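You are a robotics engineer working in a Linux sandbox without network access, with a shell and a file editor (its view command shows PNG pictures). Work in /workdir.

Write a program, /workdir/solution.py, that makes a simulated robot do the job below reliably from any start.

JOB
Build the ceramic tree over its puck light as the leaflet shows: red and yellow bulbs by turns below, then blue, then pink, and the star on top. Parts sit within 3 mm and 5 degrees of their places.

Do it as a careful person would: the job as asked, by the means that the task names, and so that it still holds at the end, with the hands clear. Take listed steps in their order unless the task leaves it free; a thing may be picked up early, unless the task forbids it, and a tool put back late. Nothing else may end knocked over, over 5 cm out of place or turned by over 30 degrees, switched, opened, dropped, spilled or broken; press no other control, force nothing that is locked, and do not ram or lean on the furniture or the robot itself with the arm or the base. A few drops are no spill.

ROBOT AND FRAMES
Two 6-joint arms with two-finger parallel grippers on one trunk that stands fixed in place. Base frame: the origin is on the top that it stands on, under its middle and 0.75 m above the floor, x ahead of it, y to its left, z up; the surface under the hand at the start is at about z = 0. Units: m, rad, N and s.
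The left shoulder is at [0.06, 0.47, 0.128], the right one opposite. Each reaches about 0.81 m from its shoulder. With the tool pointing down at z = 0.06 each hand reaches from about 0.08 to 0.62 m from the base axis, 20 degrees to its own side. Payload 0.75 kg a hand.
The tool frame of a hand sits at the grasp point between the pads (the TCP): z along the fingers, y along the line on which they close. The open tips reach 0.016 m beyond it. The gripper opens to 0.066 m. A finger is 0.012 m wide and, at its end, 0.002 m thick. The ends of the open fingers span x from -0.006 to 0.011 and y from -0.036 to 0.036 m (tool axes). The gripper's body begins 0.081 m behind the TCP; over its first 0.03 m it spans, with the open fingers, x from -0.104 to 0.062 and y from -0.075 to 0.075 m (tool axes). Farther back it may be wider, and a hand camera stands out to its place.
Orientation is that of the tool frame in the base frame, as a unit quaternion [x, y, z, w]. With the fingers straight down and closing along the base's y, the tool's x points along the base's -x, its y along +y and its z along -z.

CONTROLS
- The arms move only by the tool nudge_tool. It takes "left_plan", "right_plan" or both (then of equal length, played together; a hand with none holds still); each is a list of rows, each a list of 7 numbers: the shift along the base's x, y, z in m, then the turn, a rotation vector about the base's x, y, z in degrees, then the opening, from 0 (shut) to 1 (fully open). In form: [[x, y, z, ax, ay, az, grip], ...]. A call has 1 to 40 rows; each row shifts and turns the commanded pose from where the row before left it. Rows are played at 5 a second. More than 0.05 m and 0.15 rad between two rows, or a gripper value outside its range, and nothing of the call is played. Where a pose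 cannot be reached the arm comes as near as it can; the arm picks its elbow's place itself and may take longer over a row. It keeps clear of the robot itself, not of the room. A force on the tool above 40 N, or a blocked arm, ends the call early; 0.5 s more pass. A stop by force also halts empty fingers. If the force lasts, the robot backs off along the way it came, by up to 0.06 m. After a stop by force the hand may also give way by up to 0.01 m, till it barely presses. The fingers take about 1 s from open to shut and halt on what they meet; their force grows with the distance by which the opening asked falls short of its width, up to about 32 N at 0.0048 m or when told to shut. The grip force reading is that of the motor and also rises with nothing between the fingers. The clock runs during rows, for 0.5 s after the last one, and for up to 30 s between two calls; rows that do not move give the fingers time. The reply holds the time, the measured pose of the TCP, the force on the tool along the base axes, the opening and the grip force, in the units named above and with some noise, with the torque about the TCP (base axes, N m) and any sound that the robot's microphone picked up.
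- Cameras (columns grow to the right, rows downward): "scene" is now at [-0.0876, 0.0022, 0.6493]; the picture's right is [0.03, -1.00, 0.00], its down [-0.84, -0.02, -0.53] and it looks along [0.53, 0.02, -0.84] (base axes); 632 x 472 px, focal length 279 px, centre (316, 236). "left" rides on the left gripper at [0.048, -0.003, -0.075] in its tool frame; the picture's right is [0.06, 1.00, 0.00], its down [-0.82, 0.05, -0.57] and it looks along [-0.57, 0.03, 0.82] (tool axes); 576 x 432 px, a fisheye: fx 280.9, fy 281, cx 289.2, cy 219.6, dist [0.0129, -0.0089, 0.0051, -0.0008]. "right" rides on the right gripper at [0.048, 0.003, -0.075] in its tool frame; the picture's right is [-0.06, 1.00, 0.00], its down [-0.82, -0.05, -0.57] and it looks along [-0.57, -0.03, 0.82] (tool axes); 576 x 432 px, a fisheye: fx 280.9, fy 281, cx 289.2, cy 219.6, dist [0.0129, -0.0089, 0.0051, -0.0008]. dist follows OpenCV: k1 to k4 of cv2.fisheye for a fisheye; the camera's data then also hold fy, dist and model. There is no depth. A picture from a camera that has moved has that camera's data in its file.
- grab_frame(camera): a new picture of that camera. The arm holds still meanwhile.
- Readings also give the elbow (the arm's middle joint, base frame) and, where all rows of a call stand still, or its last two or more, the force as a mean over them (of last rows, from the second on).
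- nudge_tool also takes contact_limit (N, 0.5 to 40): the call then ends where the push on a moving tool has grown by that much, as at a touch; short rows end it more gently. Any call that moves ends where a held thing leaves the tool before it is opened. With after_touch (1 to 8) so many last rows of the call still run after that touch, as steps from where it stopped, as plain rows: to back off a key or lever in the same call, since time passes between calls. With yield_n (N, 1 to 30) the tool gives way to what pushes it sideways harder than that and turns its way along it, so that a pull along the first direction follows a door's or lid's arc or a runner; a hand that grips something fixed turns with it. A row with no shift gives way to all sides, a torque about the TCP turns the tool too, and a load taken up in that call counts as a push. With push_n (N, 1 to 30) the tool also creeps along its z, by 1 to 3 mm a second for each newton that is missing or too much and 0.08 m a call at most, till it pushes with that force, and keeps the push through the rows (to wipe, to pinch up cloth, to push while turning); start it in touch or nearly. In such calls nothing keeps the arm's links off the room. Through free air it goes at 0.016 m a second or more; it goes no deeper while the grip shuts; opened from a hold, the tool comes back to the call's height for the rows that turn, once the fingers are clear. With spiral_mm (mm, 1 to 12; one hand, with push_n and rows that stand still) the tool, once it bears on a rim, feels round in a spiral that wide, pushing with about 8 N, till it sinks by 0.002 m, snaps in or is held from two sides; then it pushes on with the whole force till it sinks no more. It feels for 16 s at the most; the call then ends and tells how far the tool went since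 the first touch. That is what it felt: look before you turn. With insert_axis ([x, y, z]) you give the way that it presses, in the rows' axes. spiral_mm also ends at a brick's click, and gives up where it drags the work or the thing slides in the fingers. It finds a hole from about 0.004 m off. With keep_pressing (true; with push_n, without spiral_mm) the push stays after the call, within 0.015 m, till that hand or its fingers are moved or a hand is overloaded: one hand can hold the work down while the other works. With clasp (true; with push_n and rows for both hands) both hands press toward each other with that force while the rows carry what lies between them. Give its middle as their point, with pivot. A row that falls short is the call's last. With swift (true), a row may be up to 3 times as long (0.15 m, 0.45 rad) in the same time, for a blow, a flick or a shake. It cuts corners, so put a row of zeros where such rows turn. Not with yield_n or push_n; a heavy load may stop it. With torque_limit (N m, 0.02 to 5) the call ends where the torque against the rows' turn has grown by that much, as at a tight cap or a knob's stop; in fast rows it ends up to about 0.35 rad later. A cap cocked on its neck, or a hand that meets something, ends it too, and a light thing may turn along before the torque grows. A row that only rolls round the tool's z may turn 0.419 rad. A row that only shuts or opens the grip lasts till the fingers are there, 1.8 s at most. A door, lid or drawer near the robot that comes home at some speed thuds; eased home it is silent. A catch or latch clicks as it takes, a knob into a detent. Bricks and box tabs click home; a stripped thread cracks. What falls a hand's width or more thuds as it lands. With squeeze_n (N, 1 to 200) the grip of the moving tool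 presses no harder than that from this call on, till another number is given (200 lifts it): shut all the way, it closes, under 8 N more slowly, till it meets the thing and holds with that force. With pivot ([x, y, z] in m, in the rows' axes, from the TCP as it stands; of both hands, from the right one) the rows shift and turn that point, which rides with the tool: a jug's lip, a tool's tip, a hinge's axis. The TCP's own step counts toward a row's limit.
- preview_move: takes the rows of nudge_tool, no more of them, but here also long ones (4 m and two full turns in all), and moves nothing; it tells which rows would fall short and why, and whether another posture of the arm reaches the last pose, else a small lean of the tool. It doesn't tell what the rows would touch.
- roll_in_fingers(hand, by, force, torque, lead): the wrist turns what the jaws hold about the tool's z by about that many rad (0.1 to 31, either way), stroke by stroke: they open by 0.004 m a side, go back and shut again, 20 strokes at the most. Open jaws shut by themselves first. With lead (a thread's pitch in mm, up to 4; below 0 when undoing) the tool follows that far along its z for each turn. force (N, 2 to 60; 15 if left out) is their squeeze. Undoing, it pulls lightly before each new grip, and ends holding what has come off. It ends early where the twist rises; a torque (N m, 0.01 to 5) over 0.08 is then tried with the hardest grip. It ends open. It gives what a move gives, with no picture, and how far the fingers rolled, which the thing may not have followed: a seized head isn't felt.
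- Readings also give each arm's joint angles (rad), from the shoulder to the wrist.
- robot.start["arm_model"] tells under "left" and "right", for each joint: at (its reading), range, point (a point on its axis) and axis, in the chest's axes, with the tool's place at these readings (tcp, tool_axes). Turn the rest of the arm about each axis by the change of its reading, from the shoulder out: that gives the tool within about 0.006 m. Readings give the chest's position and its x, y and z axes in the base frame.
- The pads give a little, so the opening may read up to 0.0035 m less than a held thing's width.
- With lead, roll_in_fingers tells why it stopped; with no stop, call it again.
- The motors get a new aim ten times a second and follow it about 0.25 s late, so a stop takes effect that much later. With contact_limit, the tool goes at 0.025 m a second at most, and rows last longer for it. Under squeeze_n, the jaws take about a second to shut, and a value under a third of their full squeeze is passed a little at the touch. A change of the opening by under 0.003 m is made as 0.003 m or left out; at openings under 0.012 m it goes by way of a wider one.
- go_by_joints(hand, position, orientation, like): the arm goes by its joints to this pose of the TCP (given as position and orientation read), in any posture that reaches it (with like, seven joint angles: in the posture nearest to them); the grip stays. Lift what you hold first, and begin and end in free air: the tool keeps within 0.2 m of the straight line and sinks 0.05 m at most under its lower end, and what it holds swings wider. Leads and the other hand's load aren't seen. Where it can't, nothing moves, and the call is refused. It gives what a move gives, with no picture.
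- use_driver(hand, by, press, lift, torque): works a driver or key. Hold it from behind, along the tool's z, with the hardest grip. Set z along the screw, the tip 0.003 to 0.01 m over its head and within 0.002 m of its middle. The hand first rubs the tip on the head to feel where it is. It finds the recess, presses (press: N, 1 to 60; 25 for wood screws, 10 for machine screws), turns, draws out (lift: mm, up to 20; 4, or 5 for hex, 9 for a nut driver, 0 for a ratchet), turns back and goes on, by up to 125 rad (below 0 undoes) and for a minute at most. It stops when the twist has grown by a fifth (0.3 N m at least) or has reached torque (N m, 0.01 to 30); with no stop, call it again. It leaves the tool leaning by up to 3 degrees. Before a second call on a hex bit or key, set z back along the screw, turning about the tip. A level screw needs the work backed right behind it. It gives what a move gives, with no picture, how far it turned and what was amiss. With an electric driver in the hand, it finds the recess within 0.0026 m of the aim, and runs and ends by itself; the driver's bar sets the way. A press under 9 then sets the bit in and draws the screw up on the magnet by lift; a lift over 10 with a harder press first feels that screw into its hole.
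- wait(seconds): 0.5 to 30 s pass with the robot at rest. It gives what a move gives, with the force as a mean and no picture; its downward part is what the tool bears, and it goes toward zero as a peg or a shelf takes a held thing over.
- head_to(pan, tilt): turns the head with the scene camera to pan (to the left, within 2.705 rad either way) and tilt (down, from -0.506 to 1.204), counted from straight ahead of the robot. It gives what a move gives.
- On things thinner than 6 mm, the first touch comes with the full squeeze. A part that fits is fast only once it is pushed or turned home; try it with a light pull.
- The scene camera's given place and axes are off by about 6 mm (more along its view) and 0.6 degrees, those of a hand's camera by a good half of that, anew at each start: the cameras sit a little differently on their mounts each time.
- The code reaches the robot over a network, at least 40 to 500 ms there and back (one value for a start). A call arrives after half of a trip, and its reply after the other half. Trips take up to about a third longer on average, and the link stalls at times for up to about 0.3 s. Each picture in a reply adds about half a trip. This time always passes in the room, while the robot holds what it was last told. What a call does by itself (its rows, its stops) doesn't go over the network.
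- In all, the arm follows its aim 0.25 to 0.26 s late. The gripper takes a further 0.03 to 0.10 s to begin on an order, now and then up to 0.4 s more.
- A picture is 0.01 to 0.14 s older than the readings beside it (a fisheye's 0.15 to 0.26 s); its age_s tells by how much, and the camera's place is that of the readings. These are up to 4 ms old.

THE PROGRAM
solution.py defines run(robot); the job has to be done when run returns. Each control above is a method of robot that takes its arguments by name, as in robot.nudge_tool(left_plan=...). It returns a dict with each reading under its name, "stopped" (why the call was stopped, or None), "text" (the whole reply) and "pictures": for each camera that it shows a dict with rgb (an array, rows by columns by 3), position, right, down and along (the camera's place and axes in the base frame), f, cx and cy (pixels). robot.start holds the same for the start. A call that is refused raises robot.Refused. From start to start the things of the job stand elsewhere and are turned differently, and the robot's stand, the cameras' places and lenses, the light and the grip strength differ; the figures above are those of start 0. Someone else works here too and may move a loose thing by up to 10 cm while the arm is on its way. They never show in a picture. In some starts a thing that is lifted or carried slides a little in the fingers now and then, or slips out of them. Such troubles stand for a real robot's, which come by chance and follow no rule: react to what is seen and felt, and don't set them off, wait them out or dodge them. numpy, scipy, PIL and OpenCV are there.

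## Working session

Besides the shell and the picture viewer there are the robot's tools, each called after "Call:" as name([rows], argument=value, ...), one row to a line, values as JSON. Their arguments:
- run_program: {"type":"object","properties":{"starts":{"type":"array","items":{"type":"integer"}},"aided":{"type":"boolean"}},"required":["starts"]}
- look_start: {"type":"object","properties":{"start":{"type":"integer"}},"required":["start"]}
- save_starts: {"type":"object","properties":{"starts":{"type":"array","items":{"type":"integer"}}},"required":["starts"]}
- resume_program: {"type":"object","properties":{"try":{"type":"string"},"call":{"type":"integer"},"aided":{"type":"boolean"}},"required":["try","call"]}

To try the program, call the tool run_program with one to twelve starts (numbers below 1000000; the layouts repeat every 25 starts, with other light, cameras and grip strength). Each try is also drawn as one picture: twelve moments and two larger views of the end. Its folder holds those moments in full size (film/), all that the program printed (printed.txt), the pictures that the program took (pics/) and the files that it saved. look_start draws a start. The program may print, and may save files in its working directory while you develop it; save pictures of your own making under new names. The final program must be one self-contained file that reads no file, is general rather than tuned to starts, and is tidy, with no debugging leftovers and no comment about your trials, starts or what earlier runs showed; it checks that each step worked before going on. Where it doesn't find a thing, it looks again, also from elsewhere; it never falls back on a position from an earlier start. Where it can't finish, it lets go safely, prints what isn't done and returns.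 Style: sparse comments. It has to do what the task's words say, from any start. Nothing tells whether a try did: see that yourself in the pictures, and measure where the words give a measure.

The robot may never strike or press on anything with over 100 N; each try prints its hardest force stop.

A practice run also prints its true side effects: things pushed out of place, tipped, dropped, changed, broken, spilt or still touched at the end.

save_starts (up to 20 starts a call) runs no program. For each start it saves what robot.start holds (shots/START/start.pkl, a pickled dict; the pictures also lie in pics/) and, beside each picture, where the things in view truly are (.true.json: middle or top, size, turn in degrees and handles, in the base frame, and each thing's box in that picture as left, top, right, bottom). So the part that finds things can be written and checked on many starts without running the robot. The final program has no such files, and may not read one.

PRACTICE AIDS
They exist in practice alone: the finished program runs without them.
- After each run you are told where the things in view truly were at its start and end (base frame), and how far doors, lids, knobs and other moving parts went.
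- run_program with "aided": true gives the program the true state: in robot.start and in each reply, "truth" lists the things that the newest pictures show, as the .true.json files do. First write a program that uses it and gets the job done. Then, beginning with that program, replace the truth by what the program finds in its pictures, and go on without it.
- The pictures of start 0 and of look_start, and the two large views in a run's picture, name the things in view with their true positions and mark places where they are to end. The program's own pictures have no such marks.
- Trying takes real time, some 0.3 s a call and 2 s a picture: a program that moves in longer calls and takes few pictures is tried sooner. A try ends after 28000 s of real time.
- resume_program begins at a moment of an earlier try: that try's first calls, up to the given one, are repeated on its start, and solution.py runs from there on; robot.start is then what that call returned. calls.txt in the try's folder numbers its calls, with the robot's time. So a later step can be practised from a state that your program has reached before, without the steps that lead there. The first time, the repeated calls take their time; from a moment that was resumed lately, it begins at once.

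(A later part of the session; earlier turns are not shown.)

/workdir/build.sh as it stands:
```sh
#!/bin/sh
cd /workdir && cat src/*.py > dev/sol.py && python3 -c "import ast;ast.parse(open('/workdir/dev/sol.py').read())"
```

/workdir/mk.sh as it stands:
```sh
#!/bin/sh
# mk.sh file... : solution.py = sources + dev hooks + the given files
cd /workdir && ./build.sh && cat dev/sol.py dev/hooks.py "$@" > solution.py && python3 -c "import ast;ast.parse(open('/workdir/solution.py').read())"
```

```bash
cd /workdir; cat src/d_parts.py src/f_room.py
```

```text
# ---------------------------------------------------------------- the parts

STAR_CORNERS = np.array([[0, -np.sin(k * np.pi / 5), np.cos(k * np.pi / 5)] for k in range(10)]) * np.tile([20.2, 8.5], 5)[:, None] * MM
STAR_CENTRE = 0.034 * UP


def star_parts():
    kites = [np.vstack([STAR_CORNERS[[k - 1, k, k + 1]], 0 * UP]) + STAR_CENTRE for k in range(0, 10, 2)]
    return [np.vstack([kite + [0.0036, 0, 0], kite - [0.0036, 0, 0]]) for kite in kites] + [lathe([(5.2, 10), (5.2, 26)], 12)]


PEG = 0.010
PEG_PART = lathe([(2.2, 0), (2.2, 10)], 12)
RACK_TOP = 0.0175
RACK_HALF = np.array([0.059, 0.103])
RACK_HOLES = np.array([[0.042 * i, 0.042 * j, RACK_TOP] for i in range(-1, 2) for j in range(-2, 3)])
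COLLAR = [lathe([(28, 35.3), (28, 49), (24.6, 52)], 48)]
COLLAR_TOP = np.array([[0, 0, 0.052]])
BASE_SEAT = 0.035
SOCKET_TOP = 0.0022
PAD = np.array([0.002, 0, 0.0105])
SPIN = 12 * DEG
PLAY = 0.016


def block(T, radius, top, half=(0, 0)):
    """An obstacle: a rounded box that stands on the table."""
    return [T[0, 3], T[1, 3], yaw_of(T), *half, radius, top]


class Thing:
    """Something whose pose is first only rough, and later measured or estimated as a Body.

    Its frame has z along its axis and the origin at its lower end. It is on the table, in a hand or in the tree.
    """
    symmetry, spins, sag, lying, socket, leans = 1.5 * SPIN, np.arange(20) * 1.5 * SPIN, 0.0, False, None, (0,)
    pitches = {0: 0, 10: 0.4, 20: 1.0, -15: 1.4, 28: 2.0, 35: 3.0, -28: 3.0, 45: 5.0}

    def __init__(self, name, holes=None):
        self.name, self.holes = name, holes
        self.put(None)

    @property
    def T(self):
        return self.rough if self.body is None else self.body.T

    @property
    def place(self):
        return self.T[:3, 3]

    def put(self, T, sure=False, where='table'):
        self.rough, self.body, self.sure, self.where = T, None, sure, where

    def blocks(self):
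        slack = 0 if self.sure else 0.012
        return [block(self.T, r * MM + slack, self.place[2] + z * MM) for r, z in self.steps]

    @property
    def points(self):
        return lathe([(self.steps[0][0], 0)] + self.steps, 16)

    @property
    def hulls(self):
        return [Thing.points.fget(self)]

    @property
    def middle(self):
        return apply(self.T, self.steps[-1][1] * MM / 2 * UP)

    def span(self, grasp):
        return self.width

    def grasp(self, spin, pitch, edge=0.0):
        """The tool's pose in the thing's frame; edge moves the hold toward the camera's side of the pads."""
        T = tool_pose((0, 0, 0), spin, pitch * DEG)
        return shifted(T, self.grip_height * UP - T[:3, :3] @ (PAD + [edge, 0, 0]))

    def grasps(self):
        """Cost and the tool's poses, for each pitch of the hand."""
        return [(cost, [self.grasp(spin, pitch) for spin in self.spins]) for pitch, cost in self.pitches.items()]


class Base(Thing):
    steps = [(66, 15), (62, 24), (55, 31), (48, 36), (28, 52)]


class Puck(Thing):
    steps = [(18.3, 30), (12, 35)]
    lens = [lathe([(12.05, 29.7), (10.3, 33)], 36)]
    width, grip_height, squeeze, entry, sag = 0.0366, 0.026, 15, 0.017, 0.007


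class Rack(Thing):
    steps = [(59, 17.5)]

    def blocks(self):
        return [block(self.T, 0.001 if self.sure else 0.012, RACK_TOP, RACK_HALF)]

    def covers(self, p, margin=0.0):
        return (np.abs(apply(inv(self.T), p)[:2]) < RACK_HALF + margin).all()


class Tier(Thing):
    squeeze, entry, search, spins = 28, 0.017, 0.05, np.arange(30) * SPIN

    def __init__(self, name, colours, ring, hole_height, foot, top, shoulder, neck, height):
        self.sockets = circle(ring * MM, hole_height * MM, len(colours))
        super().__init__(name, self.sockets)
        self.colours, self.symmetry = colours, 2 * np.pi / len(colours)
        self.radius, self.shoulder, self.width = foot * MM, shoulder * MM, 2 * neck * MM
        self.grip_height, self.sag = self.shoulder + 0.010, 0.42 * self.radius
        self.steps = [(foot + (top - foot) * k / 8, shoulder * (k + 1) / 9) for k in range(9)] + [(neck, height)]

    def seat(self, k):
        """The pose of a bulb or the star in the socket k."""
        return self.T @ frame(self.holes[k] + (SOCKET_TOP - PEG) * UP)

    def blocks(self):
        if not self.sure:
            return super().blocks() + [block(self.T, norm(self.sockets[0, :2]) + 0.02, self.place[2] + 0.016)]
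        return super().blocks() + [block(frame(p), 0.0095, p[2] + SOCKET_TOP) for p in apply(self.T, self.sockets)]

    @property
    def hulls(self):
        return [lathe([(self.radius / MM, 0), self.steps[-2]], 16), lathe([(self.width / 2 / MM, 0), self.steps[-1]], 12)]

    @property
    def points(self):
        return np.vstack([lathe([(self.radius / MM, 0)], 24)] + [p * [1, 1, 0] + circle(0.0095, 0, 6) for p in self.sockets])


class Ornament(Thing):
    """A bulb or the star. It stands on its peg, or lies with its x axis down."""
    squeeze, entry, leans = 10, PEG, (0, 4, -4, 8, -8)

    @property
    def lying(self):
        return self.T[2, 2] < 0.5

    @property
    def middle(self):
        return apply(self.T, self.centre * UP)

    def span(self, grasp):
        return self.size[np.abs(grasp[:3, 1]).argmax()]

    def laid(self, place, yaw):
        """Its pose on its side, with its middle over a place and its tip toward yaw."""
        R = rot([0, 0, yaw]) @ rot([0, np.pi / 2, 0])
        return frame(place + self.width / 2 * UP - self.centre * R[:, 2], R)

    def side_grasp(self, yaw, pitch, height):
        """A grasp of it as it lies, raised until the fingertips just clear what it lies on."""
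        T = tool_pose((0, 0, 0), yaw * DEG, pitch * DEG)
        T = shifted(T, -T[:3, :3] @ PAD)
        T = shifted(T, max(0.001 - self.width / 2 - apply(T, FINGER)[:, 2].min(), 0) * UP)
        return shifted(frame(R=rot([0, -np.pi / 2, 0])) @ T, height * UP)

    def grasps(self):
        if not self.lying:
            return super().grasps()
        return [(cost, [self.side_grasp(180, pitch, self.waist)]) for pitch, cost in {48: 0, 42: 0.7, 53: 1.0, 36: 2.0}.items()]

    def flat_grasps(self):
        """Grasps for carrying it on its side: across it, from end to end, or askew, so that the fingers turn it."""
        ways = [(0, 0, self.waist), (180, 0, self.waist), (90, 4, self.size[2] / 2), (270, 4, self.size[2] / 2)]
        ways += [(yaw + skew, abs(skew) / 8, self.waist) for yaw in (0, 180) for skew in (-30, -15, 15, 30)]
        return sorted([(abs(pitch) / 20 + cost, [self.side_grasp(yaw, pitch, height)])
                       for yaw, cost, height in ways for pitch in (0, 20, -20, 35, -35)], key=lambda t: t[0])

    def blocks(self):
        if not self.sure:
            return [block(self.T, self.size[1] / 2 + 0.012, self.size[2] + 0.01)]
        if not self.lying:
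            return self.standing_blocks()
        along = upright(apply(self.T, self.size[2] / 2 * UP), np.arctan2(self.T[1, 2], self.T[0, 2]))
        return [block(along, self.size[1] / 2, self.place[2] + 0.0062, ((self.size[2] - self.size[1]) / 2, 0))]


class Bulb(Ornament):
    steps = [(2.2, 10), (6.1, 12), (6.1, 24)]
    parts = hulls = [lathe([(4.8, 10), (6.1, 11.3), (6.1, 24), (4.7, 29), (2.8, 33), (0.9, 36.5)]), PEG_PART]
    size, width, least_quality = (0.0122, 0.0122, 0.0365), 0.0122, 0.55
    centre, grip_height, waist = 0.021, 0.020, 0.020

    def __init__(self, colour):
        super().__init__(colour + ' bulb')
        self.colour = colour

    def grasps(self):
        """Besides the usual ones, grasps with the corners of the fingertips, for a bulb close to the robot."""
        spare = [(cost, [self.grasp(spin, pitch, edge * MM) for spin in np.arange(45) * 8 * DEG])
                 for cost, pitch, edge in ((5, -20, 3), (6, -32, 3), (8, -32, 7)) if not self.lying]
        return super().grasps() + spare

    def standing_blocks(self):
        return [block(self.T, 0.0062, self.place[2] + 0.029), block(self.T, 0.004, self.place[2] + 0.037)]


class Star(Ornament):
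    colour, symmetry, spins = 'yellow', np.pi, (np.pi / 2, -np.pi / 2)
    parts = hulls = star_parts() + [PEG_PART]
    size, width, least_quality = (0.0073, 0.0382, 0.054), 0.0073, 0.42
    centre, grip_height, waist = 0.031, 0.037, 0.040

    @property
    def points(self):
        return np.vstack(self.parts[:5] + [PEG_PART[::3]])

    def standing_blocks(self):
        return [block(self.T, 0.005, self.place[2] + 0.054, (0, 0.016))]


# ---------------------------------------------------------------- clearance

def box_points(x, y, z, step=0.011):
    axes = [np.linspace(a, b, int(np.ceil((b - a) * MM / step)) + 1) * MM for a, b in (x, y, z)]
    X = np.stack(np.meshgrid(*axes, indexing='ij'), -1)
    shell = np.ones(X.shape[:3], bool)
    shell[1:-1, 1:-1, :-1] = False
    return X[shell]


HAND = np.vstack([box_points((-24, 24), (-75, 75), (-100, -75), 0.013), box_points((40, 62), (-10, 10), (-92, -70)),
                  box_points((-104, -60), (-25, 25), (-130, -90), 0.014)])
FINGER_SECTIONS = np.array([[16, -2, 8.5, 2.5], [-16, -13, 16, 17], [-45, -25, 25, 21], [-52, -27, 27, 42], [-75, -24, 24, 42]])
FINGER = np.array([[x, y, z] for z in (16, 12, 7, 1, -6, -16, -26, -36, -45, -52, -63)
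                   for low, high, thick in [[np.interp(-z, -FINGER_SECTIONS[:, 0], FINGER_SECTIONS[:, k]) for k in (1, 2, 3)]]
                   for x in np.linspace(low, high, int((high - low) // 10) + 2)
                   for y in np.linspace(0, thick, int(thick // 11) + 2)]) * MM


def finger_points(opening):
    finger = FINGER + [0, opening / 2, 0]
    return [finger, finger * [1, -1, 1]]


def hand_points(opening):
    return np.vstack([HAND] + finger_points(opening))


class Room:
    """Tells how far points are from the table, the things on it and the cards at its back."""
    SIDE_WALL = -0.6
    CARD_SLOPE = 3.0
    ROBOT = [block(np.eye(4), 0.052, 0.02), block(np.eye(4), 0.034, 0.06), block(frame([-0.015, 0, 0]), 0.032, 0.7)] + [
        block(frame([x, y, 0]), r, top) for y in (-0.47, 0.47)
        for x, r, top in ((0.06, 0.1, 0.015), (0.06, 0.09, 0.06), (0.06, 0.055, 0.17), (-0.07, 0.07, 0.07))]

    def __init__(self, cards, blocks):
        self.cards, self.blocks = cards, np.array(self.ROBOT + blocks)

    def clearance(self, X, lift=1.0, radius=0.0):
        """The least distance; height above a thing counts lift times."""
        low, high = X.min(0), X.max(0)
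        B = self.blocks
        size = B[:, 3:6].sum(1)[:, None] + 0.06
        B = B[((B[:, :2] > low[:2] - size) & (B[:, :2] < high[:2] + size)).all(1) & (B[:, 6] > low[2] - 0.08 / lift)]
        least = min(low[2] * lift, low[1] - self.SIDE_WALL,
                    0.95 * (np.interp(X[:, 1], *self.cards) + X[:, 2] / self.CARD_SLOPE - X[:, 0]).min())
        X = X[X[:, 2] < B[:, 6].max(initial=0) + 0.08 / lift]
        if len(B) and len(X):
            dx, dy, c, s = X[:, :1] - B[:, 0], X[:, 1:2] - B[:, 1], np.cos(B[:, 2]), np.sin(B[:, 2])
            aside = np.hypot(np.maximum(np.abs(c * dx + s * dy) - B[:, 3], 0), np.maximum(np.abs(c * dy - s * dx) - B[:, 4], 0))
            aside, above = aside - B[:, 5], (X[:, 2:] - B[:, 6]) * lift
            least = min(least, np.where((aside > 0) & (above > 0), np.hypot(aside, above), np.maximum(aside, above)).min())
        return least - radius

    def arm_clearance(self, arm, q, points, lift=1.0):
        """For the hand with its load, given as points in the tool frame, and for the wrist and forearm."""
        T, _, joints = arm.chain.solve(q + arm.offsets)
        limb = np.vstack([np.linspace(apply(T, -0.125 * UP), joints[4], 4), np.linspace(joints[4], joints[2], 8)[1:-2]])
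        return min(self.clearance(apply(T, points), lift), self.clearance(limb, radius=0.042))


def spot_cards(view, maps):
    """How far ahead the cards at the back begin, for each y."""
    flat, _, X = view.flatten(maps['white'].astype(np.uint8), frame([0.6, 0, 0]), 0.7, 0.005)
    flat = cv2.morphologyEx(flat, cv2.MORPH_OPEN, np.ones((2, 21), np.uint8)) * (X[..., 0] > -0.14)
    edge = np.where(flat.any(0), X[flat.argmax(0), 0, 0] + 0.6, 0.7)
    edge[np.abs(X[0, :, 1]) > 0.55] = 0.7
    return X[0, :, 1], np.minimum(ndimage.minimum_filter1d(edge, 11), 0.62)
```

```bash
cd /workdir; ./mk.sh dev/full.py; cat dev/hooks.py; head -30 dev/full.py | head -5
```

```text
# ---- development hooks
import pickle, time, traceback, sys
np.set_printoptions(precision=1, suppress=True, linewidth=190)
VIEWS, MOVES, LOG = [], [], open('log.txt', 'w', buffering=1)
def log(*a): print(*a, file=LOG)
def mm(v): return np.round(np.asarray(v) * 1000, 1)
def md(d): return np.round(np.r_[d[:3] * 1000, np.degrees(d[3:])], 1)
_look, _follow = Arm.look, Arm.follow
def _logged(self):
    got = self.robot.grab_frame(camera=self.side); pic = got['pictures'][self.side]; v = HandView(pic, self); r = self.reply
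    VIEWS.append(dict(tag=sys._getframe(1).f_code.co_name + '/' + sys._getframe(2).f_code.co_name, rgb=cv2.imencode('.png', v.rgb)[1], focal=v.focal, centre=v.centre, dist=v.dist, T=v.T, tool=v.tool,
                      width=v.width, side=self.side, q=v.q, held=self.held, thing=self.thing and self.thing.name, time=self.reply['time'], truth=got.get('truth')))
    v.n = len(VIEWS) - 1; log(' view', v.n, VIEWS[-1]['tag'], self.side, self.reply['time']); return v
def _followed(self, path, *a, **k):
    q0 = self.q.copy()
    try: _follow(self, path, *a, **k)
    finally:
        e = difference(self.chain.pose(self.q), self.chain.pose(path[-1])) if path else np.zeros(6)
        f = sys._getframe(2)
        MOVES.append(dict(side=self.side, q0=q0, path=path, aim=self.aim.copy(), q=self.q.copy(), free=k.get('free', True), thing=self.thing and self.thing.name, by=f.f_code.co_name, e=e, T=self.T, time=self.reply['time']))
        log('   move', f.f_code.co_name, self.side[0], mm(self.place), 'err', md(e), 'w %.1f' % (self.width * 1000), 'F', self.force, self.reply['time'], self.reply.get('sound') or '', self.reply['stopped'] or '')
Arm.look, Arm.follow = _logged, _followed
def wrap_log(cls, name, show):
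    f = getattr(cls, name)
    def g(self, *a, **k):
        pre = show(self, a, None, None); r = f(self, *a, **k); log(' ', name, show(self, a, r, pre)); return r
    setattr(cls, name, g)
def _pose(t): return None if t.T is None else md(difference(t.T, np.eye(4)))
wrap_log(Bench, 'note_holes', lambda s, a, r, p: (a[1].name, r, _pose(a[1]), np.degrees(a[0].arm.offsets)))
wrap_log(Bench, 'note_base', lambda s, a, r, p: (r, _pose(s.base)))
wrap_log(Bench, 'sight', lambda s, a, r, p: a[1].T if r is None else (a[1].name, r, _pose(a[1]), 'moved', md(difference(a[1].T, p))))
wrap_log(Builder, 'measure_held', lambda s, a, r, p: a[0].arm.held if r is None else (r, 'grip point', mm(apply(a[0].arm.held, a[0].arm.thing.grip_height * UP)), 'change', md(difference(a[0].arm.held, p))))
_find_seat, _turn = Builder.find_seat, Bench.turn
def find_seat(self, view, tier, k):
    r = _find_seat(self, view, tier, k); VIEWS[-1].update(seen=r, held2=view.arm.held, seat=tier.seat(k)); log('  find_seat', r is not None and mm(r[:3, 3] - tier.seat(k)[:3, 3])); return r
def turn(self, tier, angle):
    log('  TURNED', tier.name, round(np.degrees(angle), 1)); print('turned', tier.name, round(np.degrees(angle), 1), self.right.reply['time']); _turn(self, tier, angle)
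Builder.find_seat, Bench.turn = find_seat, turn
wrap_log(Builder, 'plan', lambda s, a, r, p: r and (a[0].name, round(r[0], 2), r[1] and r[1].side, r[1] and round(180 - np.degrees(tilt_of(r[2])))))
def dump(extra=None):
    pickle.dump((VIEWS, dict(extra or {}, moves=MOVES)), open('views.pkl', 'wb'))

wrap_log(Job, 'seated', lambda s, a, r, p: (a[1].name, a[1].socket[1], r))
_sink = Builder.sink
def sink(self, arm, T):
    r = _sink(self, arm, T); log('  SINK', arm.thing.name, r, md(difference(arm.T, T))); return r
```

Call:
run_program(starts=[3,5,6,8,9,10,21,22], aided=true)

```text
start 3: the program ran to its end; ended at 923 s after 584 calls; force stops 0; side effects: none; picture: runs/020_start3/film.png
truly, at the start (base frame, m): puck light middle [0.099, -0.125, 0.018], turned -13.0 degrees; large tree tier middle [0.211, 0.165, 0.038], turned -90.0 degrees; red peg bulb middle [0.17, -0.324, 0.006], turned -82.0 degrees; yellow peg bulb middle [0.316, -0.443, 0.019], turned 88.0 degrees; red peg bulb middle [0.223, -0.149, 0.019], turned -161.0 degrees; yellow peg bulb middle [0.423, -0.229, 0.019], turned -26.0 degrees; red peg bulb middle [0.265, -0.243, 0.026], turned -90.0 degrees; yellow peg bulb middle [0.421, -0.05, 0.019], turned 180.0 degrees; medium tree tier middle [0.41, 0.152, 0.034], turned -130.0 degrees; blue peg bulb middle [0.129, -0.216, 0.019], turned 13.0 degrees; blue peg bulb middle [0.265, -0.327, 0.026], turned -90.0 degrees; blue peg bulb middle [0.439, -0.306, 0.019], turned 161.0 degrees; blue peg bulb middle [0.265, -0.201, 0.026], turned -90.0 degrees; blue peg bulb middle [0.142, -0.329, 0.019], turned 52.0 degrees; small tree tier middle [0.463, -0.141, 0.034], turned 72.0 degrees; pink peg bulb middle [0.374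, -0.143, 0.019], turned 164.0 degrees
truly, at the end (base frame, m): large tree tier middle [0.311, -0.05, 0.074], turned -90.0 degrees; red peg bulb middle [0.271, 0.019, 0.059], turned 49.0 degrees; yellow peg bulb middle [0.35, -0.119, 0.059], turned -154.0 degrees; red peg bulb middle [0.39, -0.051, 0.059], turned -57.0 degrees; yellow peg bulb middle [0.231, -0.05, 0.059], turned -69.0 degrees; red peg bulb middle [0.271, -0.119, 0.059], turned -77.0 degrees; yellow peg bulb middle [0.351, 0.018, 0.059], turned 50.0 degrees; medium tree tier middle [0.311, -0.055, 0.126], turned 173.0 degrees; blue peg bulb middle [0.284, 0.0, 0.115], turned 73.0 degrees; blue peg bulb middle [0.363, -0.074, 0.115], turned -170.0 degrees; blue peg bulb middle [0.256, -0.061, 0.115], turned 153.0 degrees; blue peg bulb middle [0.35, -0.008, 0.115], turned -80.0 degrees; blue peg bulb middle [0.305, -0.106, 0.115], turned 65.0 degrees; small tree tier middle [0.308, -0.056, 0.174], turned 148.0 degrees; pink peg bulb middle [0.295, -0.018, 0.163], turned 135.0 degrees; pink peg bulb middle [0.293, -0.081, 0.163], turned -79.0 degrees
fit_puck 108.5 Trouble: the right arm was stopped: stopped in row 4 (right hand): the held thing left the tool; the commanded pose is now the measured one.
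redo fit_bulb 223.5
turned small tier -20.8 814.2
turned small tier 38.6 818.2
turned small tier -17.4 830.9
redo fit_bulbs 834.4
turned small tier -23.4 836.9
turned small tier 5.7 839.2
turned small tier 34.1 842.5
turned small tier -28.7 849.1
turned small tier -4.3 854.2
turned small tier 16.6 865.2
redo fit_bulbs 868.8
turned small tier -23.6 870.9
turned small tier 40.4 874.9
turned small tier -9.5 877.1
turned small tier -6.3 883.4
The tree is built.

start 5: the program ran to its end; ended at 973 s after 580 calls; force stops 0; side effects: none; picture: runs/020_start5/film.png
truly, at the start (base frame, m): puck light middle [0.204, -0.033, 0.018], turned -6.0 degrees; large tree tier middle [0.217, 0.191, 0.038], turned 156.0 degrees; red peg bulb middle [0.273, -0.327, 0.026], turned -90.0 degrees; yellow peg bulb middle [0.315, -0.369, 0.026], turned -90.0 degrees; red peg bulb middle [0.271, -0.151, 0.019], turned 105.0 degrees; yellow peg bulb middle [0.357, -0.285, 0.026], turned -90.0 degrees; red peg bulb middle [0.315, -0.243, 0.026], turned -90.0 degrees; yellow peg bulb middle [0.357, -0.201, 0.026], turned -90.0 degrees; medium tree tier middle [0.42, 0.179, 0.034], turned -75.0 degrees; blue peg bulb middle [0.108, -0.255, 0.019], turned -153.0 degrees; blue peg bulb middle [0.315, -0.327, 0.026], turned -90.0 degrees; blue peg bulb middle [0.464, -0.267, 0.019], turned 61.0 degrees; blue peg bulb middle [0.315, -0.201, 0.026], turned -90.0 degrees; blue peg bulb middle [0.197, -0.42, 0.019], turned -35.0 degrees; small tree tier middle [0.481, -0.37, 0.034], turned 111.0 degrees; pink peg bulb middle [0.357, -0.243, 0.026], turned -90.0 degrees
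truly, at the end (base frame, m): large tree tier middle [0.36, -0.049, 0.074], turned 143.0 degrees; red peg bulb middle [0.312, -0.113, 0.059], turned -69.0 degrees; yellow peg bulb middle [0.281, -0.039, 0.059], turned -103.0 degrees; red peg bulb middle [0.438, -0.06, 0.059], turned -142.0 degrees; yellow peg bulb middle [0.39, -0.123, 0.059], turned -30.0 degrees; red peg bulb middle [0.329, 0.024, 0.059], turned 152.0 degrees; yellow peg bulb middle [0.408, 0.014, 0.059], turned -30.0 degrees; medium tree tier middle [0.364, -0.053, 0.126], turned -121.0 degrees; blue peg bulb middle [0.303, -0.055, 0.115], turned 139.0 degrees; blue peg bulb middle [0.408, -0.08, 0.115], turned 7.0 degrees; blue peg bulb middle [0.338, 0.001, 0.115], turned 137.0 degrees; blue peg bulb middle [0.402, -0.014, 0.115], turned -101.0 degrees; blue peg bulb middle [0.347, -0.106, 0.115], turned 26.0 degrees; small tree tier middle [0.356, -0.057, 0.174], turned 143.0 degrees; pink peg bulb middle [0.339, -0.08, 0.163], turned -74.0 degrees; pink peg bulb middle [0.345, -0.017, 0.163], turned -135.0 degrees
turned large tier -1.8 364.2
miss blue bulb 591.0
miss pink bulb 826.3
turned small tier -22.8 915.3
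turned small tier 20.5 918.4
turned medium tier 2.2 921.3
turned small tier 17.8 921.3
turned small tier -15.1 924.4
turned medium tier -2.8 963.8
The tree is built.

start 6: the program ran to its end; ended at 1046 s after 636 calls; force stops 0; side effects: none; picture: runs/020_start6/film.png
truly, at the start (base frame, m): puck light middle [0.147, -0.118, 0.018], turned -170.0 degrees; large tree tier middle [0.245, 0.144, 0.038], turned 0.0 degrees; red peg bulb middle [0.223, -0.327, 0.026], turned -90.0 degrees; yellow peg bulb middle [0.289, -0.45, 0.019], turned -158.0 degrees; red peg bulb middle [0.286, -0.144, 0.019], turned -130.0 degrees; yellow peg bulb middle [0.426, -0.292, 0.019], turned -140.0 degrees; red peg bulb middle [0.265, -0.243, 0.026], turned -90.0 degrees; yellow peg bulb middle [0.357, -0.167, 0.019], turned 173.0 degrees; medium tree tier middle [0.418, 0.113, 0.034], turned -73.0 degrees; blue peg bulb middle [0.142, -0.261, 0.019], turned -27.0 degrees; blue peg bulb middle [0.265, -0.327, 0.026], turned -90.0 degrees; blue peg bulb middle [0.307, -0.327, 0.026], turned -90.0 degrees; blue peg bulb middle [0.265, -0.201, 0.026], turned -90.0 degrees; blue peg bulb middle [0.223, -0.369, 0.026], turned -90.0 degrees; small tree tier middle [0.448, -0.166, 0.034], turned -47.0 degrees; pink peg bulb middle [0.357, -0.263, 0.006], turned 88.0 degrees
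truly, at the end (base frame, m): large tree tier middle [0.31, -0.049, 0.074], turned -32.0 degrees; red peg bulb middle [0.268, -0.116, 0.059], turned -65.0 degrees; yellow peg bulb middle [0.347, -0.119, 0.059], turned -57.0 degrees; red peg bulb middle [0.273, 0.021, 0.059], turned -105.0 degrees; yellow peg bulb middle [0.231, -0.047, 0.059], turned -165.0 degrees; red peg bulb middle [0.389, -0.052, 0.059], turned 30.0 degrees; yellow peg bulb middle [0.353, 0.018, 0.059], turned -177.0 degrees; medium tree tier middle [0.316, -0.051, 0.126], turned -118.0 degrees; blue peg bulb middle [0.286, 0.002, 0.115], turned 14.0 degrees; blue peg bulb middle [0.255, -0.057, 0.115], turned -134.0 degrees; blue peg bulb middle [0.361, -0.074, 0.115], turned -28.0 degrees; blue peg bulb middle [0.352, -0.009, 0.115], turned -98.0 degrees; blue peg bulb middle [0.301, -0.104, 0.115], turned -49.0 degrees; small tree tier middle [0.308, -0.042, 0.174], turned 27.0 degrees; pink peg bulb middle [0.291, -0.079, 0.163], turned 4.0 degrees; pink peg bulb middle [0.295, -0.017, 0.163], turned 161.0 degrees
turned large tier -1.5 315.7
miss pink bulb 651.4
miss pink bulb 665.6
miss pink bulb 675.5
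miss pink bulb 682.3
turned small tier 3.2 684.9
miss pink bulb 692.0
miss pink bulb 718.2
turned small tier 4.5 731.0
miss pink bulb 752.4
turned small tier -4.3 757.1
miss pink bulb 770.3
fit_bulb 773.6 Trouble: the pink bulb cannot be put in place as it is held.
redo fit_bulb 816.8
miss pink bulb 848.5
miss pink bulb 861.1
turned small tier 3.7 900.1
turned small tier -3.4 934.8
turned small tier -22.9 953.4
turned small tier 10.7 955.5
turned small tier 11.9 957.5
turned small tier 17.3 961.9
turned small tier -14.5 964.0
turned small tier -6.9 973.7
redo fit_bulbs 977.2
turned small tier -17.3 979.5
turned small tier 17.6 981.6
turned small tier 20.0 985.4
turned small tier -18.5 987.5
miss star 1020.7
turned small tier -18.4 1034.1
turned small tier 15.6 1037.5
The tree is built.

start 8: the program ran to its end; ended at 916 s after 486 calls; force stops 0; side effects: none; picture: runs/020_start8/film.png
truly, at the start (base frame, m): puck light middle [0.221, 0.101, 0.018], turned -61.0 degrees; large tree tier middle [0.356, 0.321, 0.038], turned 95.0 degrees; yellow peg bulb middle [0.308, -0.435, 0.019], turned -15.0 degrees; red peg bulb middle [0.203, -0.135, 0.019], turned -112.0 degrees; yellow peg bulb middle [0.351, -0.317, 0.019], turned 22.0 degrees; red peg bulb middle [0.265, -0.243, 0.026], turned -90.0 degrees; yellow peg bulb middle [0.304, -0.143, 0.019], turned 115.0 degrees; medium tree tier middle [0.365, 0.129, 0.034], turned -84.0 degrees; blue peg bulb middle [0.167, -0.171, 0.019], turned -109.0 degrees; blue peg bulb middle [0.265, -0.327, 0.026], turned -90.0 degrees; blue peg bulb middle [0.307, -0.327, 0.026], turned -90.0 degrees; blue peg bulb middle [0.356, -0.156, 0.019], turned 35.0 degrees; blue peg bulb middle [0.067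, -0.235, 0.019], turned -44.0 degrees; small tree tier middle [0.42, -0.251, 0.034], turned 100.0 degrees; pink peg bulb middle [0.337, -0.207, 0.019], turned -156.0 degrees; pink peg bulb middle [0.265, -0.285, 0.026], turned -90.0 degrees
truly, at the end (base frame, m): large tree tier middle [0.31, -0.049, 0.074], turned 28.0 degrees; red peg bulb middle [0.268, -0.117, 0.059], turned -12.0 degrees; yellow peg bulb middle [0.347, -0.119, 0.059], turned 104.0 degrees; red peg bulb middle [0.272, 0.021, 0.059], turned -67.0 degrees; yellow peg bulb middle [0.23, -0.047, 0.059], turned -1.0 degrees; red peg bulb middle [0.389, -0.052, 0.059], turned 30.0 degrees; yellow peg bulb middle [0.351, 0.018, 0.059], turned 89.0 degrees; medium tree tier middle [0.315, -0.051, 0.126], turned -115.0 degrees; blue peg bulb middle [0.282, 0.002, 0.115], turned -61.0 degrees; blue peg bulb middle [0.255, -0.058, 0.115], turned -132.0 degrees; blue peg bulb middle [0.361, -0.073, 0.115], turned -26.0 degrees; blue peg bulb middle [0.348, -0.008, 0.115], turned -5.0 degrees; blue peg bulb middle [0.302, -0.104, 0.115], turned -52.0 degrees; small tree tier middle [0.307, -0.054, 0.174], turned 151.0 degrees; pink peg bulb middle [0.292, -0.016, 0.163], turned -38.0 degrees; pink peg bulb middle [0.292, -0.079, 0.163], turned 56.0 degrees
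miss red bulb 362.4
turned small tier -20.6 856.0
turned small tier 22.4 858.7
turned small tier 19.0 862.8
turned small tier -17.6 865.3
The tree is built.

start 9: the program ran to its end; ended at 889 s after 550 calls; force stops 0; side effects: none; picture: runs/020_start9/film.png
truly, at the start (base frame, m): puck light middle [0.186, -0.008, 0.018], turned 96.0 degrees; large tree tier middle [0.248, 0.252, 0.038], turned 82.0 degrees; red peg bulb middle [0.223, -0.327, 0.026], turned -90.0 degrees; yellow peg bulb middle [0.289, -0.438, 0.019], turned 73.0 degrees; red peg bulb middle [0.139, -0.134, 0.019], turned -75.0 degrees; yellow peg bulb middle [0.379, -0.211, 0.019], turned 136.0 degrees; red peg bulb middle [0.265, -0.243, 0.026], turned -90.0 degrees; yellow peg bulb middle [0.344, -0.166, 0.019], turned 24.0 degrees; medium tree tier middle [0.44, 0.086, 0.034], turned -75.0 degrees; blue peg bulb middle [0.223, -0.243, 0.026], turned -90.0 degrees; blue peg bulb middle [0.265, -0.327, 0.026], turned -90.0 degrees; blue peg bulb middle [0.394, -0.392, 0.019], turned 137.0 degrees; blue peg bulb middle [0.265, -0.201, 0.026], turned -90.0 degrees; blue peg bulb middle [0.12, -0.347, 0.006], turned 163.0 degrees; small tree tier middle [-0.003, -0.293, 0.034], turned 138.0 degrees; pink peg bulb middle [0.422, -0.237, 0.019], turned -54.0 degrees
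truly, at the end (base frame, m): large tree tier middle [0.31, -0.05, 0.074], turned 87.0 degrees; red peg bulb middle [0.266, -0.117, 0.059], turned -65.0 degrees; yellow peg bulb middle [0.346, -0.12, 0.059], turned -168.0 degrees; red peg bulb middle [0.389, -0.054, 0.059], turned 37.0 degrees; yellow peg bulb middle [0.231, -0.045, 0.059], turned 113.0 degrees; red peg bulb middle [0.274, 0.022, 0.059], turned -16.0 degrees; yellow peg bulb middle [0.354, 0.017, 0.059], turned 33.0 degrees; medium tree tier middle [0.316, -0.053, 0.126], turned -117.0 degrees; blue peg bulb middle [0.285, 0.0, 0.115], turned -25.0 degrees; blue peg bulb middle [0.255, -0.059, 0.115], turned -134.0 degrees; blue peg bulb middle [0.301, -0.106, 0.115], turned -161.0 degrees; blue peg bulb middle [0.351, -0.01, 0.115], turned 93.0 degrees; blue peg bulb middle [0.361, -0.076, 0.115], turned -104.0 degrees; small tree tier middle [0.307, -0.044, 0.174], turned 29.0 degrees; pink peg bulb middle [0.293, -0.019, 0.163], turned -170.0 degrees; pink peg bulb middle [0.292, -0.081, 0.163], turned -80.0 degrees
turned large tier -3.2 282.5
fit_tier 403.2 Trouble: the left arm was stopped: stopped in row 4 (left hand): the held thing left the tool; the commanded pose is now the measured one.
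redo fit_bulb 483.8
turned medium tier 2.1 596.4
turned medium tier -2.2 662.6
turned small tier -19.4 836.6
turned small tier 21.6 838.8
turned small tier 19.2 842.1
turned small tier -18.3 844.4
turned medium tier 2.4 884.4
The tree is built.

start 10: the program ran to its end; ended at 790 s after 506 calls; force stops 0; side effects: none; picture: runs/020_start10/film.png
truly, at the start (base frame, m): puck light middle [0.294, 0.122, 0.018], turned -149.0 degrees; large tree tier middle [0.26, 0.329, 0.038], turned 122.0 degrees; red peg bulb middle [0.223, -0.327, 0.026], turned -90.0 degrees; yellow peg bulb middle [0.408, -0.381, 0.019], turned 157.0 degrees; red peg bulb middle [0.157, -0.15, 0.019], turned 5.0 degrees; yellow peg bulb middle [0.307, -0.285, 0.026], turned -90.0 degrees; red peg bulb middle [0.265, -0.243, 0.026], turned -90.0 degrees; yellow peg bulb middle [0.3, -0.159, 0.019], turned 177.0 degrees; medium tree tier middle [0.401, 0.096, 0.034], turned -90.0 degrees; blue peg bulb middle [0.158, -0.247, 0.019], turned 97.0 degrees; blue peg bulb middle [0.265, -0.327, 0.026], turned -90.0 degrees; blue peg bulb middle [0.307, -0.327, 0.026], turned -90.0 degrees; blue peg bulb middle [0.265, -0.201, 0.026], turned -90.0 degrees; blue peg bulb middle [0.302, -0.428, 0.019], turned -38.0 degrees; small tree tier middle [0.184, -0.034, 0.034], turned -178.0 degrees; pink peg bulb middle [0.307, -0.243, 0.026], turned -90.0 degrees
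truly, at the end (base frame, m): large tree tier middle [0.311, -0.049, 0.074], turned 89.0 degrees; red peg bulb middle [0.269, -0.117, 0.059], turned -63.0 degrees; yellow peg bulb middle [0.349, -0.119, 0.059], turned -105.0 degrees; red peg bulb middle [0.39, -0.051, 0.059], turned 104.0 degrees; yellow peg bulb middle [0.232, -0.047, 0.059], turned -136.0 degrees; red peg bulb middle [0.272, 0.021, 0.059], turned -8.0 degrees; yellow peg bulb middle [0.353, 0.019, 0.059], turned 148.0 degrees; medium tree tier middle [0.316, -0.051, 0.126], turned -119.0 degrees; blue peg bulb middle [0.288, 0.003, 0.115], turned 139.0 degrees; blue peg bulb middle [0.255, -0.055, 0.115], turned -137.0 degrees; blue peg bulb middle [0.36, -0.076, 0.115], turned -30.0 degrees; blue peg bulb middle [0.353, -0.01, 0.115], turned -100.0 degrees; blue peg bulb middle [0.3, -0.104, 0.115], turned -14.0 degrees; small tree tier middle [0.307, -0.053, 0.174], turned 145.0 degrees; pink peg bulb middle [0.296, -0.014, 0.163], turned 167.0 degrees; pink peg bulb middle [0.347, -0.051, 0.163], turned -29.0 degrees
turned large tier -2.0 264.1
miss blue bulb 431.0
turned medium tier -2.7 469.4
turned small tier -22.0 706.0
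turned small tier 22.0 708.0
turned small tier 18.7 711.0
turned small tier -8.4 712.9
turned small tier -5.9 718.8
turned small tier -4.4 729.7
redo fit_bulbs 733.3
turned small tier -22.4 735.7
turned small tier 18.9 737.7
turned small tier 24.4 740.7
turned small tier -11.1 742.6
turned small tier -12.0 748.5
The tree is built.

start 21: the program ran to its end; ended at 387 s after 253 calls; force stops 0; side effects: none; picture: runs/020_start21/film.png
truly, at the start (base frame, m): puck light middle [0.124, -0.014, 0.018], turned 13.0 degrees; large tree tier middle [0.403, 0.295, 0.038], turned 163.0 degrees; red peg bulb middle [0.223, -0.327, 0.026], turned -90.0 degrees; yellow peg bulb middle [0.333, -0.419, 0.019], turned 46.0 degrees; red peg bulb middle [0.223, -0.201, 0.026], turned -90.0 degrees; yellow peg bulb middle [0.344, -0.281, 0.006], turned -89.0 degrees; red peg bulb middle [0.265, -0.243, 0.026], turned -90.0 degrees; yellow peg bulb middle [0.295, -0.15, 0.006], turned -179.0 degrees; medium tree tier middle [0.401, 0.103, 0.034], turned -88.0 degrees; blue peg bulb middle [0.103, -0.162, 0.019], turned 153.0 degrees; blue peg bulb middle [0.265, -0.327, 0.026], turned -90.0 degrees; blue peg bulb middle [0.394, -0.263, 0.019], turned 132.0 degrees; blue peg bulb middle [0.264, -0.148, 0.006], turned -178.0 degrees; blue peg bulb middle [0.102, -0.35, 0.019], turned -31.0 degrees; small tree tier middle [0.455, -0.149, 0.034], turned -109.0 degrees; pink peg bulb middle [0.361, -0.183, 0.019], turned -15.0 degrees
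truly, at the end (base frame, m): puck light middle [0.309, -0.051, 0.054], turned -5.0 degrees; large tree tier middle [0.309, -0.05, 0.074], turned 148.0 degrees; red peg bulb middle [0.222, -0.327, 0.026], turned -90.0 degrees; yellow peg bulb middle [0.333, -0.419, 0.019], turned 46.0 degrees; red peg bulb middle [0.389, -0.052, 0.059], turned -149.0 degrees; yellow peg bulb middle [0.347, -0.12, 0.059], turned 63.0 degrees; red peg bulb middle [0.271, 0.019, 0.059], turned -23.0 degrees; yellow peg bulb middle [0.28, -0.5, 0.006], turned -128.0 degrees; medium tree tier middle [0.401, 0.103, 0.034], turned -88.0 degrees; blue peg bulb middle [0.103, -0.162, 0.019], turned 153.0 degrees; blue peg bulb middle [0.264, -0.327, 0.026], turned -90.0 degrees; blue peg bulb middle [0.394, -0.263, 0.019], turned 132.0 degrees; blue peg bulb middle [0.379, -0.499, 0.006], turned -126.0 degrees; blue peg bulb middle [0.102, -0.35, 0.019], turned -31.0 degrees; small tree tier middle [0.455, -0.149, 0.034], turned -109.0 degrees; pink peg bulb middle [0.361, -0.183, 0.019], turned -15.0 degrees
clear_site 95.1 Trouble: the puck light has been moved.
redo fit_bulb 299.0
fit_bulb 376.7 Trouble: no grasp of the yellow bulb lets it be put in place.
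fit_bulb 376.7 Trouble: no grasp of the yellow bulb lets it be put in place.
fit_bulb 376.7 Trouble: no grasp of the yellow bulb lets it be put in place.
fit_bulb 376.7 Trouble: no grasp of the yellow bulb lets it be put in place.
fit_bulb 376.7 Trouble: no grasp of the yellow bulb lets it be put in place.
fit_bulb 376.7 Trouble: no grasp of the yellow bulb lets it be put in place.
fit_bulb 376.7 Trouble: no grasp of the yellow bulb lets it be put in place.
fit_bulb 376.7 Trouble: no grasp of the yellow bulb lets it be put in place.
Gave up: a step failed again and again. Not done: bulbs of the large tier, medium tier, bulbs of the medium tier, small tier, bulbs of the small tier, star.

start 22: the program ran to its end; ended at 600 s after 701 calls; force stops 0; side effects: none; picture: runs/020_start22/film.png
truly, at the start (base frame, m): puck light middle [0.169, 0.089, 0.018], turned 126.0 degrees; large tree tier middle [0.221, 0.244, 0.038], turned 79.0 degrees; red peg bulb middle [0.069, -0.276, 0.019], turned 5.0 degrees; yellow peg bulb middle [0.265, -0.369, 0.026], turned -90.0 degrees; red peg bulb middle [0.133, -0.065, 0.019], turned -10.0 degrees; yellow peg bulb middle [0.412, -0.179, 0.019], turned 50.0 degrees; red peg bulb middle [0.265, -0.243, 0.026], turned -90.0 degrees; yellow peg bulb middle [0.375, -0.145, 0.019], turned 4.0 degrees; medium tree tier middle [0.427, 0.142, 0.034], turned -84.0 degrees; blue peg bulb middle [0.105, -0.172, 0.019], turned -93.0 degrees; blue peg bulb middle [0.265, -0.327, 0.026], turned -90.0 degrees; blue peg bulb middle [0.442, -0.311, 0.019], turned 112.0 degrees; blue peg bulb middle [0.199, -0.064, 0.019], turned 149.0 degrees; blue peg bulb middle [0.112, -0.365, 0.019], turned -71.0 degrees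; small tree tier middle [0.457, -0.064, 0.034], turned 162.0 degrees; pink peg bulb middle [0.36, -0.285, 0.019], turned 139.0 degrees
truly, at the end (base frame, m): large tree tier middle [0.31, -0.051, 0.074], turned 90.0 degrees; red peg bulb middle [0.271, 0.018, 0.059], turned -143.0 degrees; yellow peg bulb middle [0.231, -0.051, 0.059], turned -95.0 degrees; red peg bulb middle [0.271, -0.119, 0.059], turned -35.0 degrees; yellow peg bulb middle [0.35, -0.12, 0.059], turned 134.0 degrees; red peg bulb middle [0.39, -0.05, 0.059], turned 33.0 degrees; yellow peg bulb middle [0.35, 0.019, 0.059], turned -39.0 degrees; medium tree tier middle [0.316, -0.053, 0.126], turned -116.0 degrees; blue peg bulb middle [0.285, -0.001, 0.115], turned -65.0 degrees; blue peg bulb middle [0.362, -0.076, 0.115], turned 12.0 degrees; blue peg bulb middle [0.256, -0.061, 0.115], turned 107.0 degrees; blue peg bulb middle [0.351, -0.01, 0.115], turned -20.0 degrees; blue peg bulb middle [0.112, -0.365, 0.019], turned -71.0 degrees; small tree tier middle [0.457, -0.064, 0.034], turned 162.0 degrees; pink peg bulb middle [0.36, -0.285, 0.019], turned 139.0 degrees; pink peg bulb middle [0.223, -0.285, 0.026], turned -90.0 degrees
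fit_bulb 580.1 Trouble: no grasp of the blue bulb lets it be put in place.
fit_bulb 580.1 Trouble: no grasp of the blue bulb lets it be put in place.
fit_bulb 580.1 Trouble: no grasp of the blue bulb lets it be put in place.
fit_bulb 580.1 Trouble: no grasp of the blue bulb lets it be put in place.
fit_bulb 580.1 Trouble: no grasp of the blue bulb lets it be put in place.
fit_bulb 580.1 Trouble: no grasp of the blue bulb lets it be put in place.
fit_bulb 580.1 Trouble: no grasp of the blue bulb lets it be put in place.
fit_bulb 580.1 Trouble: no grasp of the blue bulb lets it be put in place.
Gave up: a step failed again and again. Not done: bulbs of the medium tier, small tier, bulbs of the small tier, star.
```

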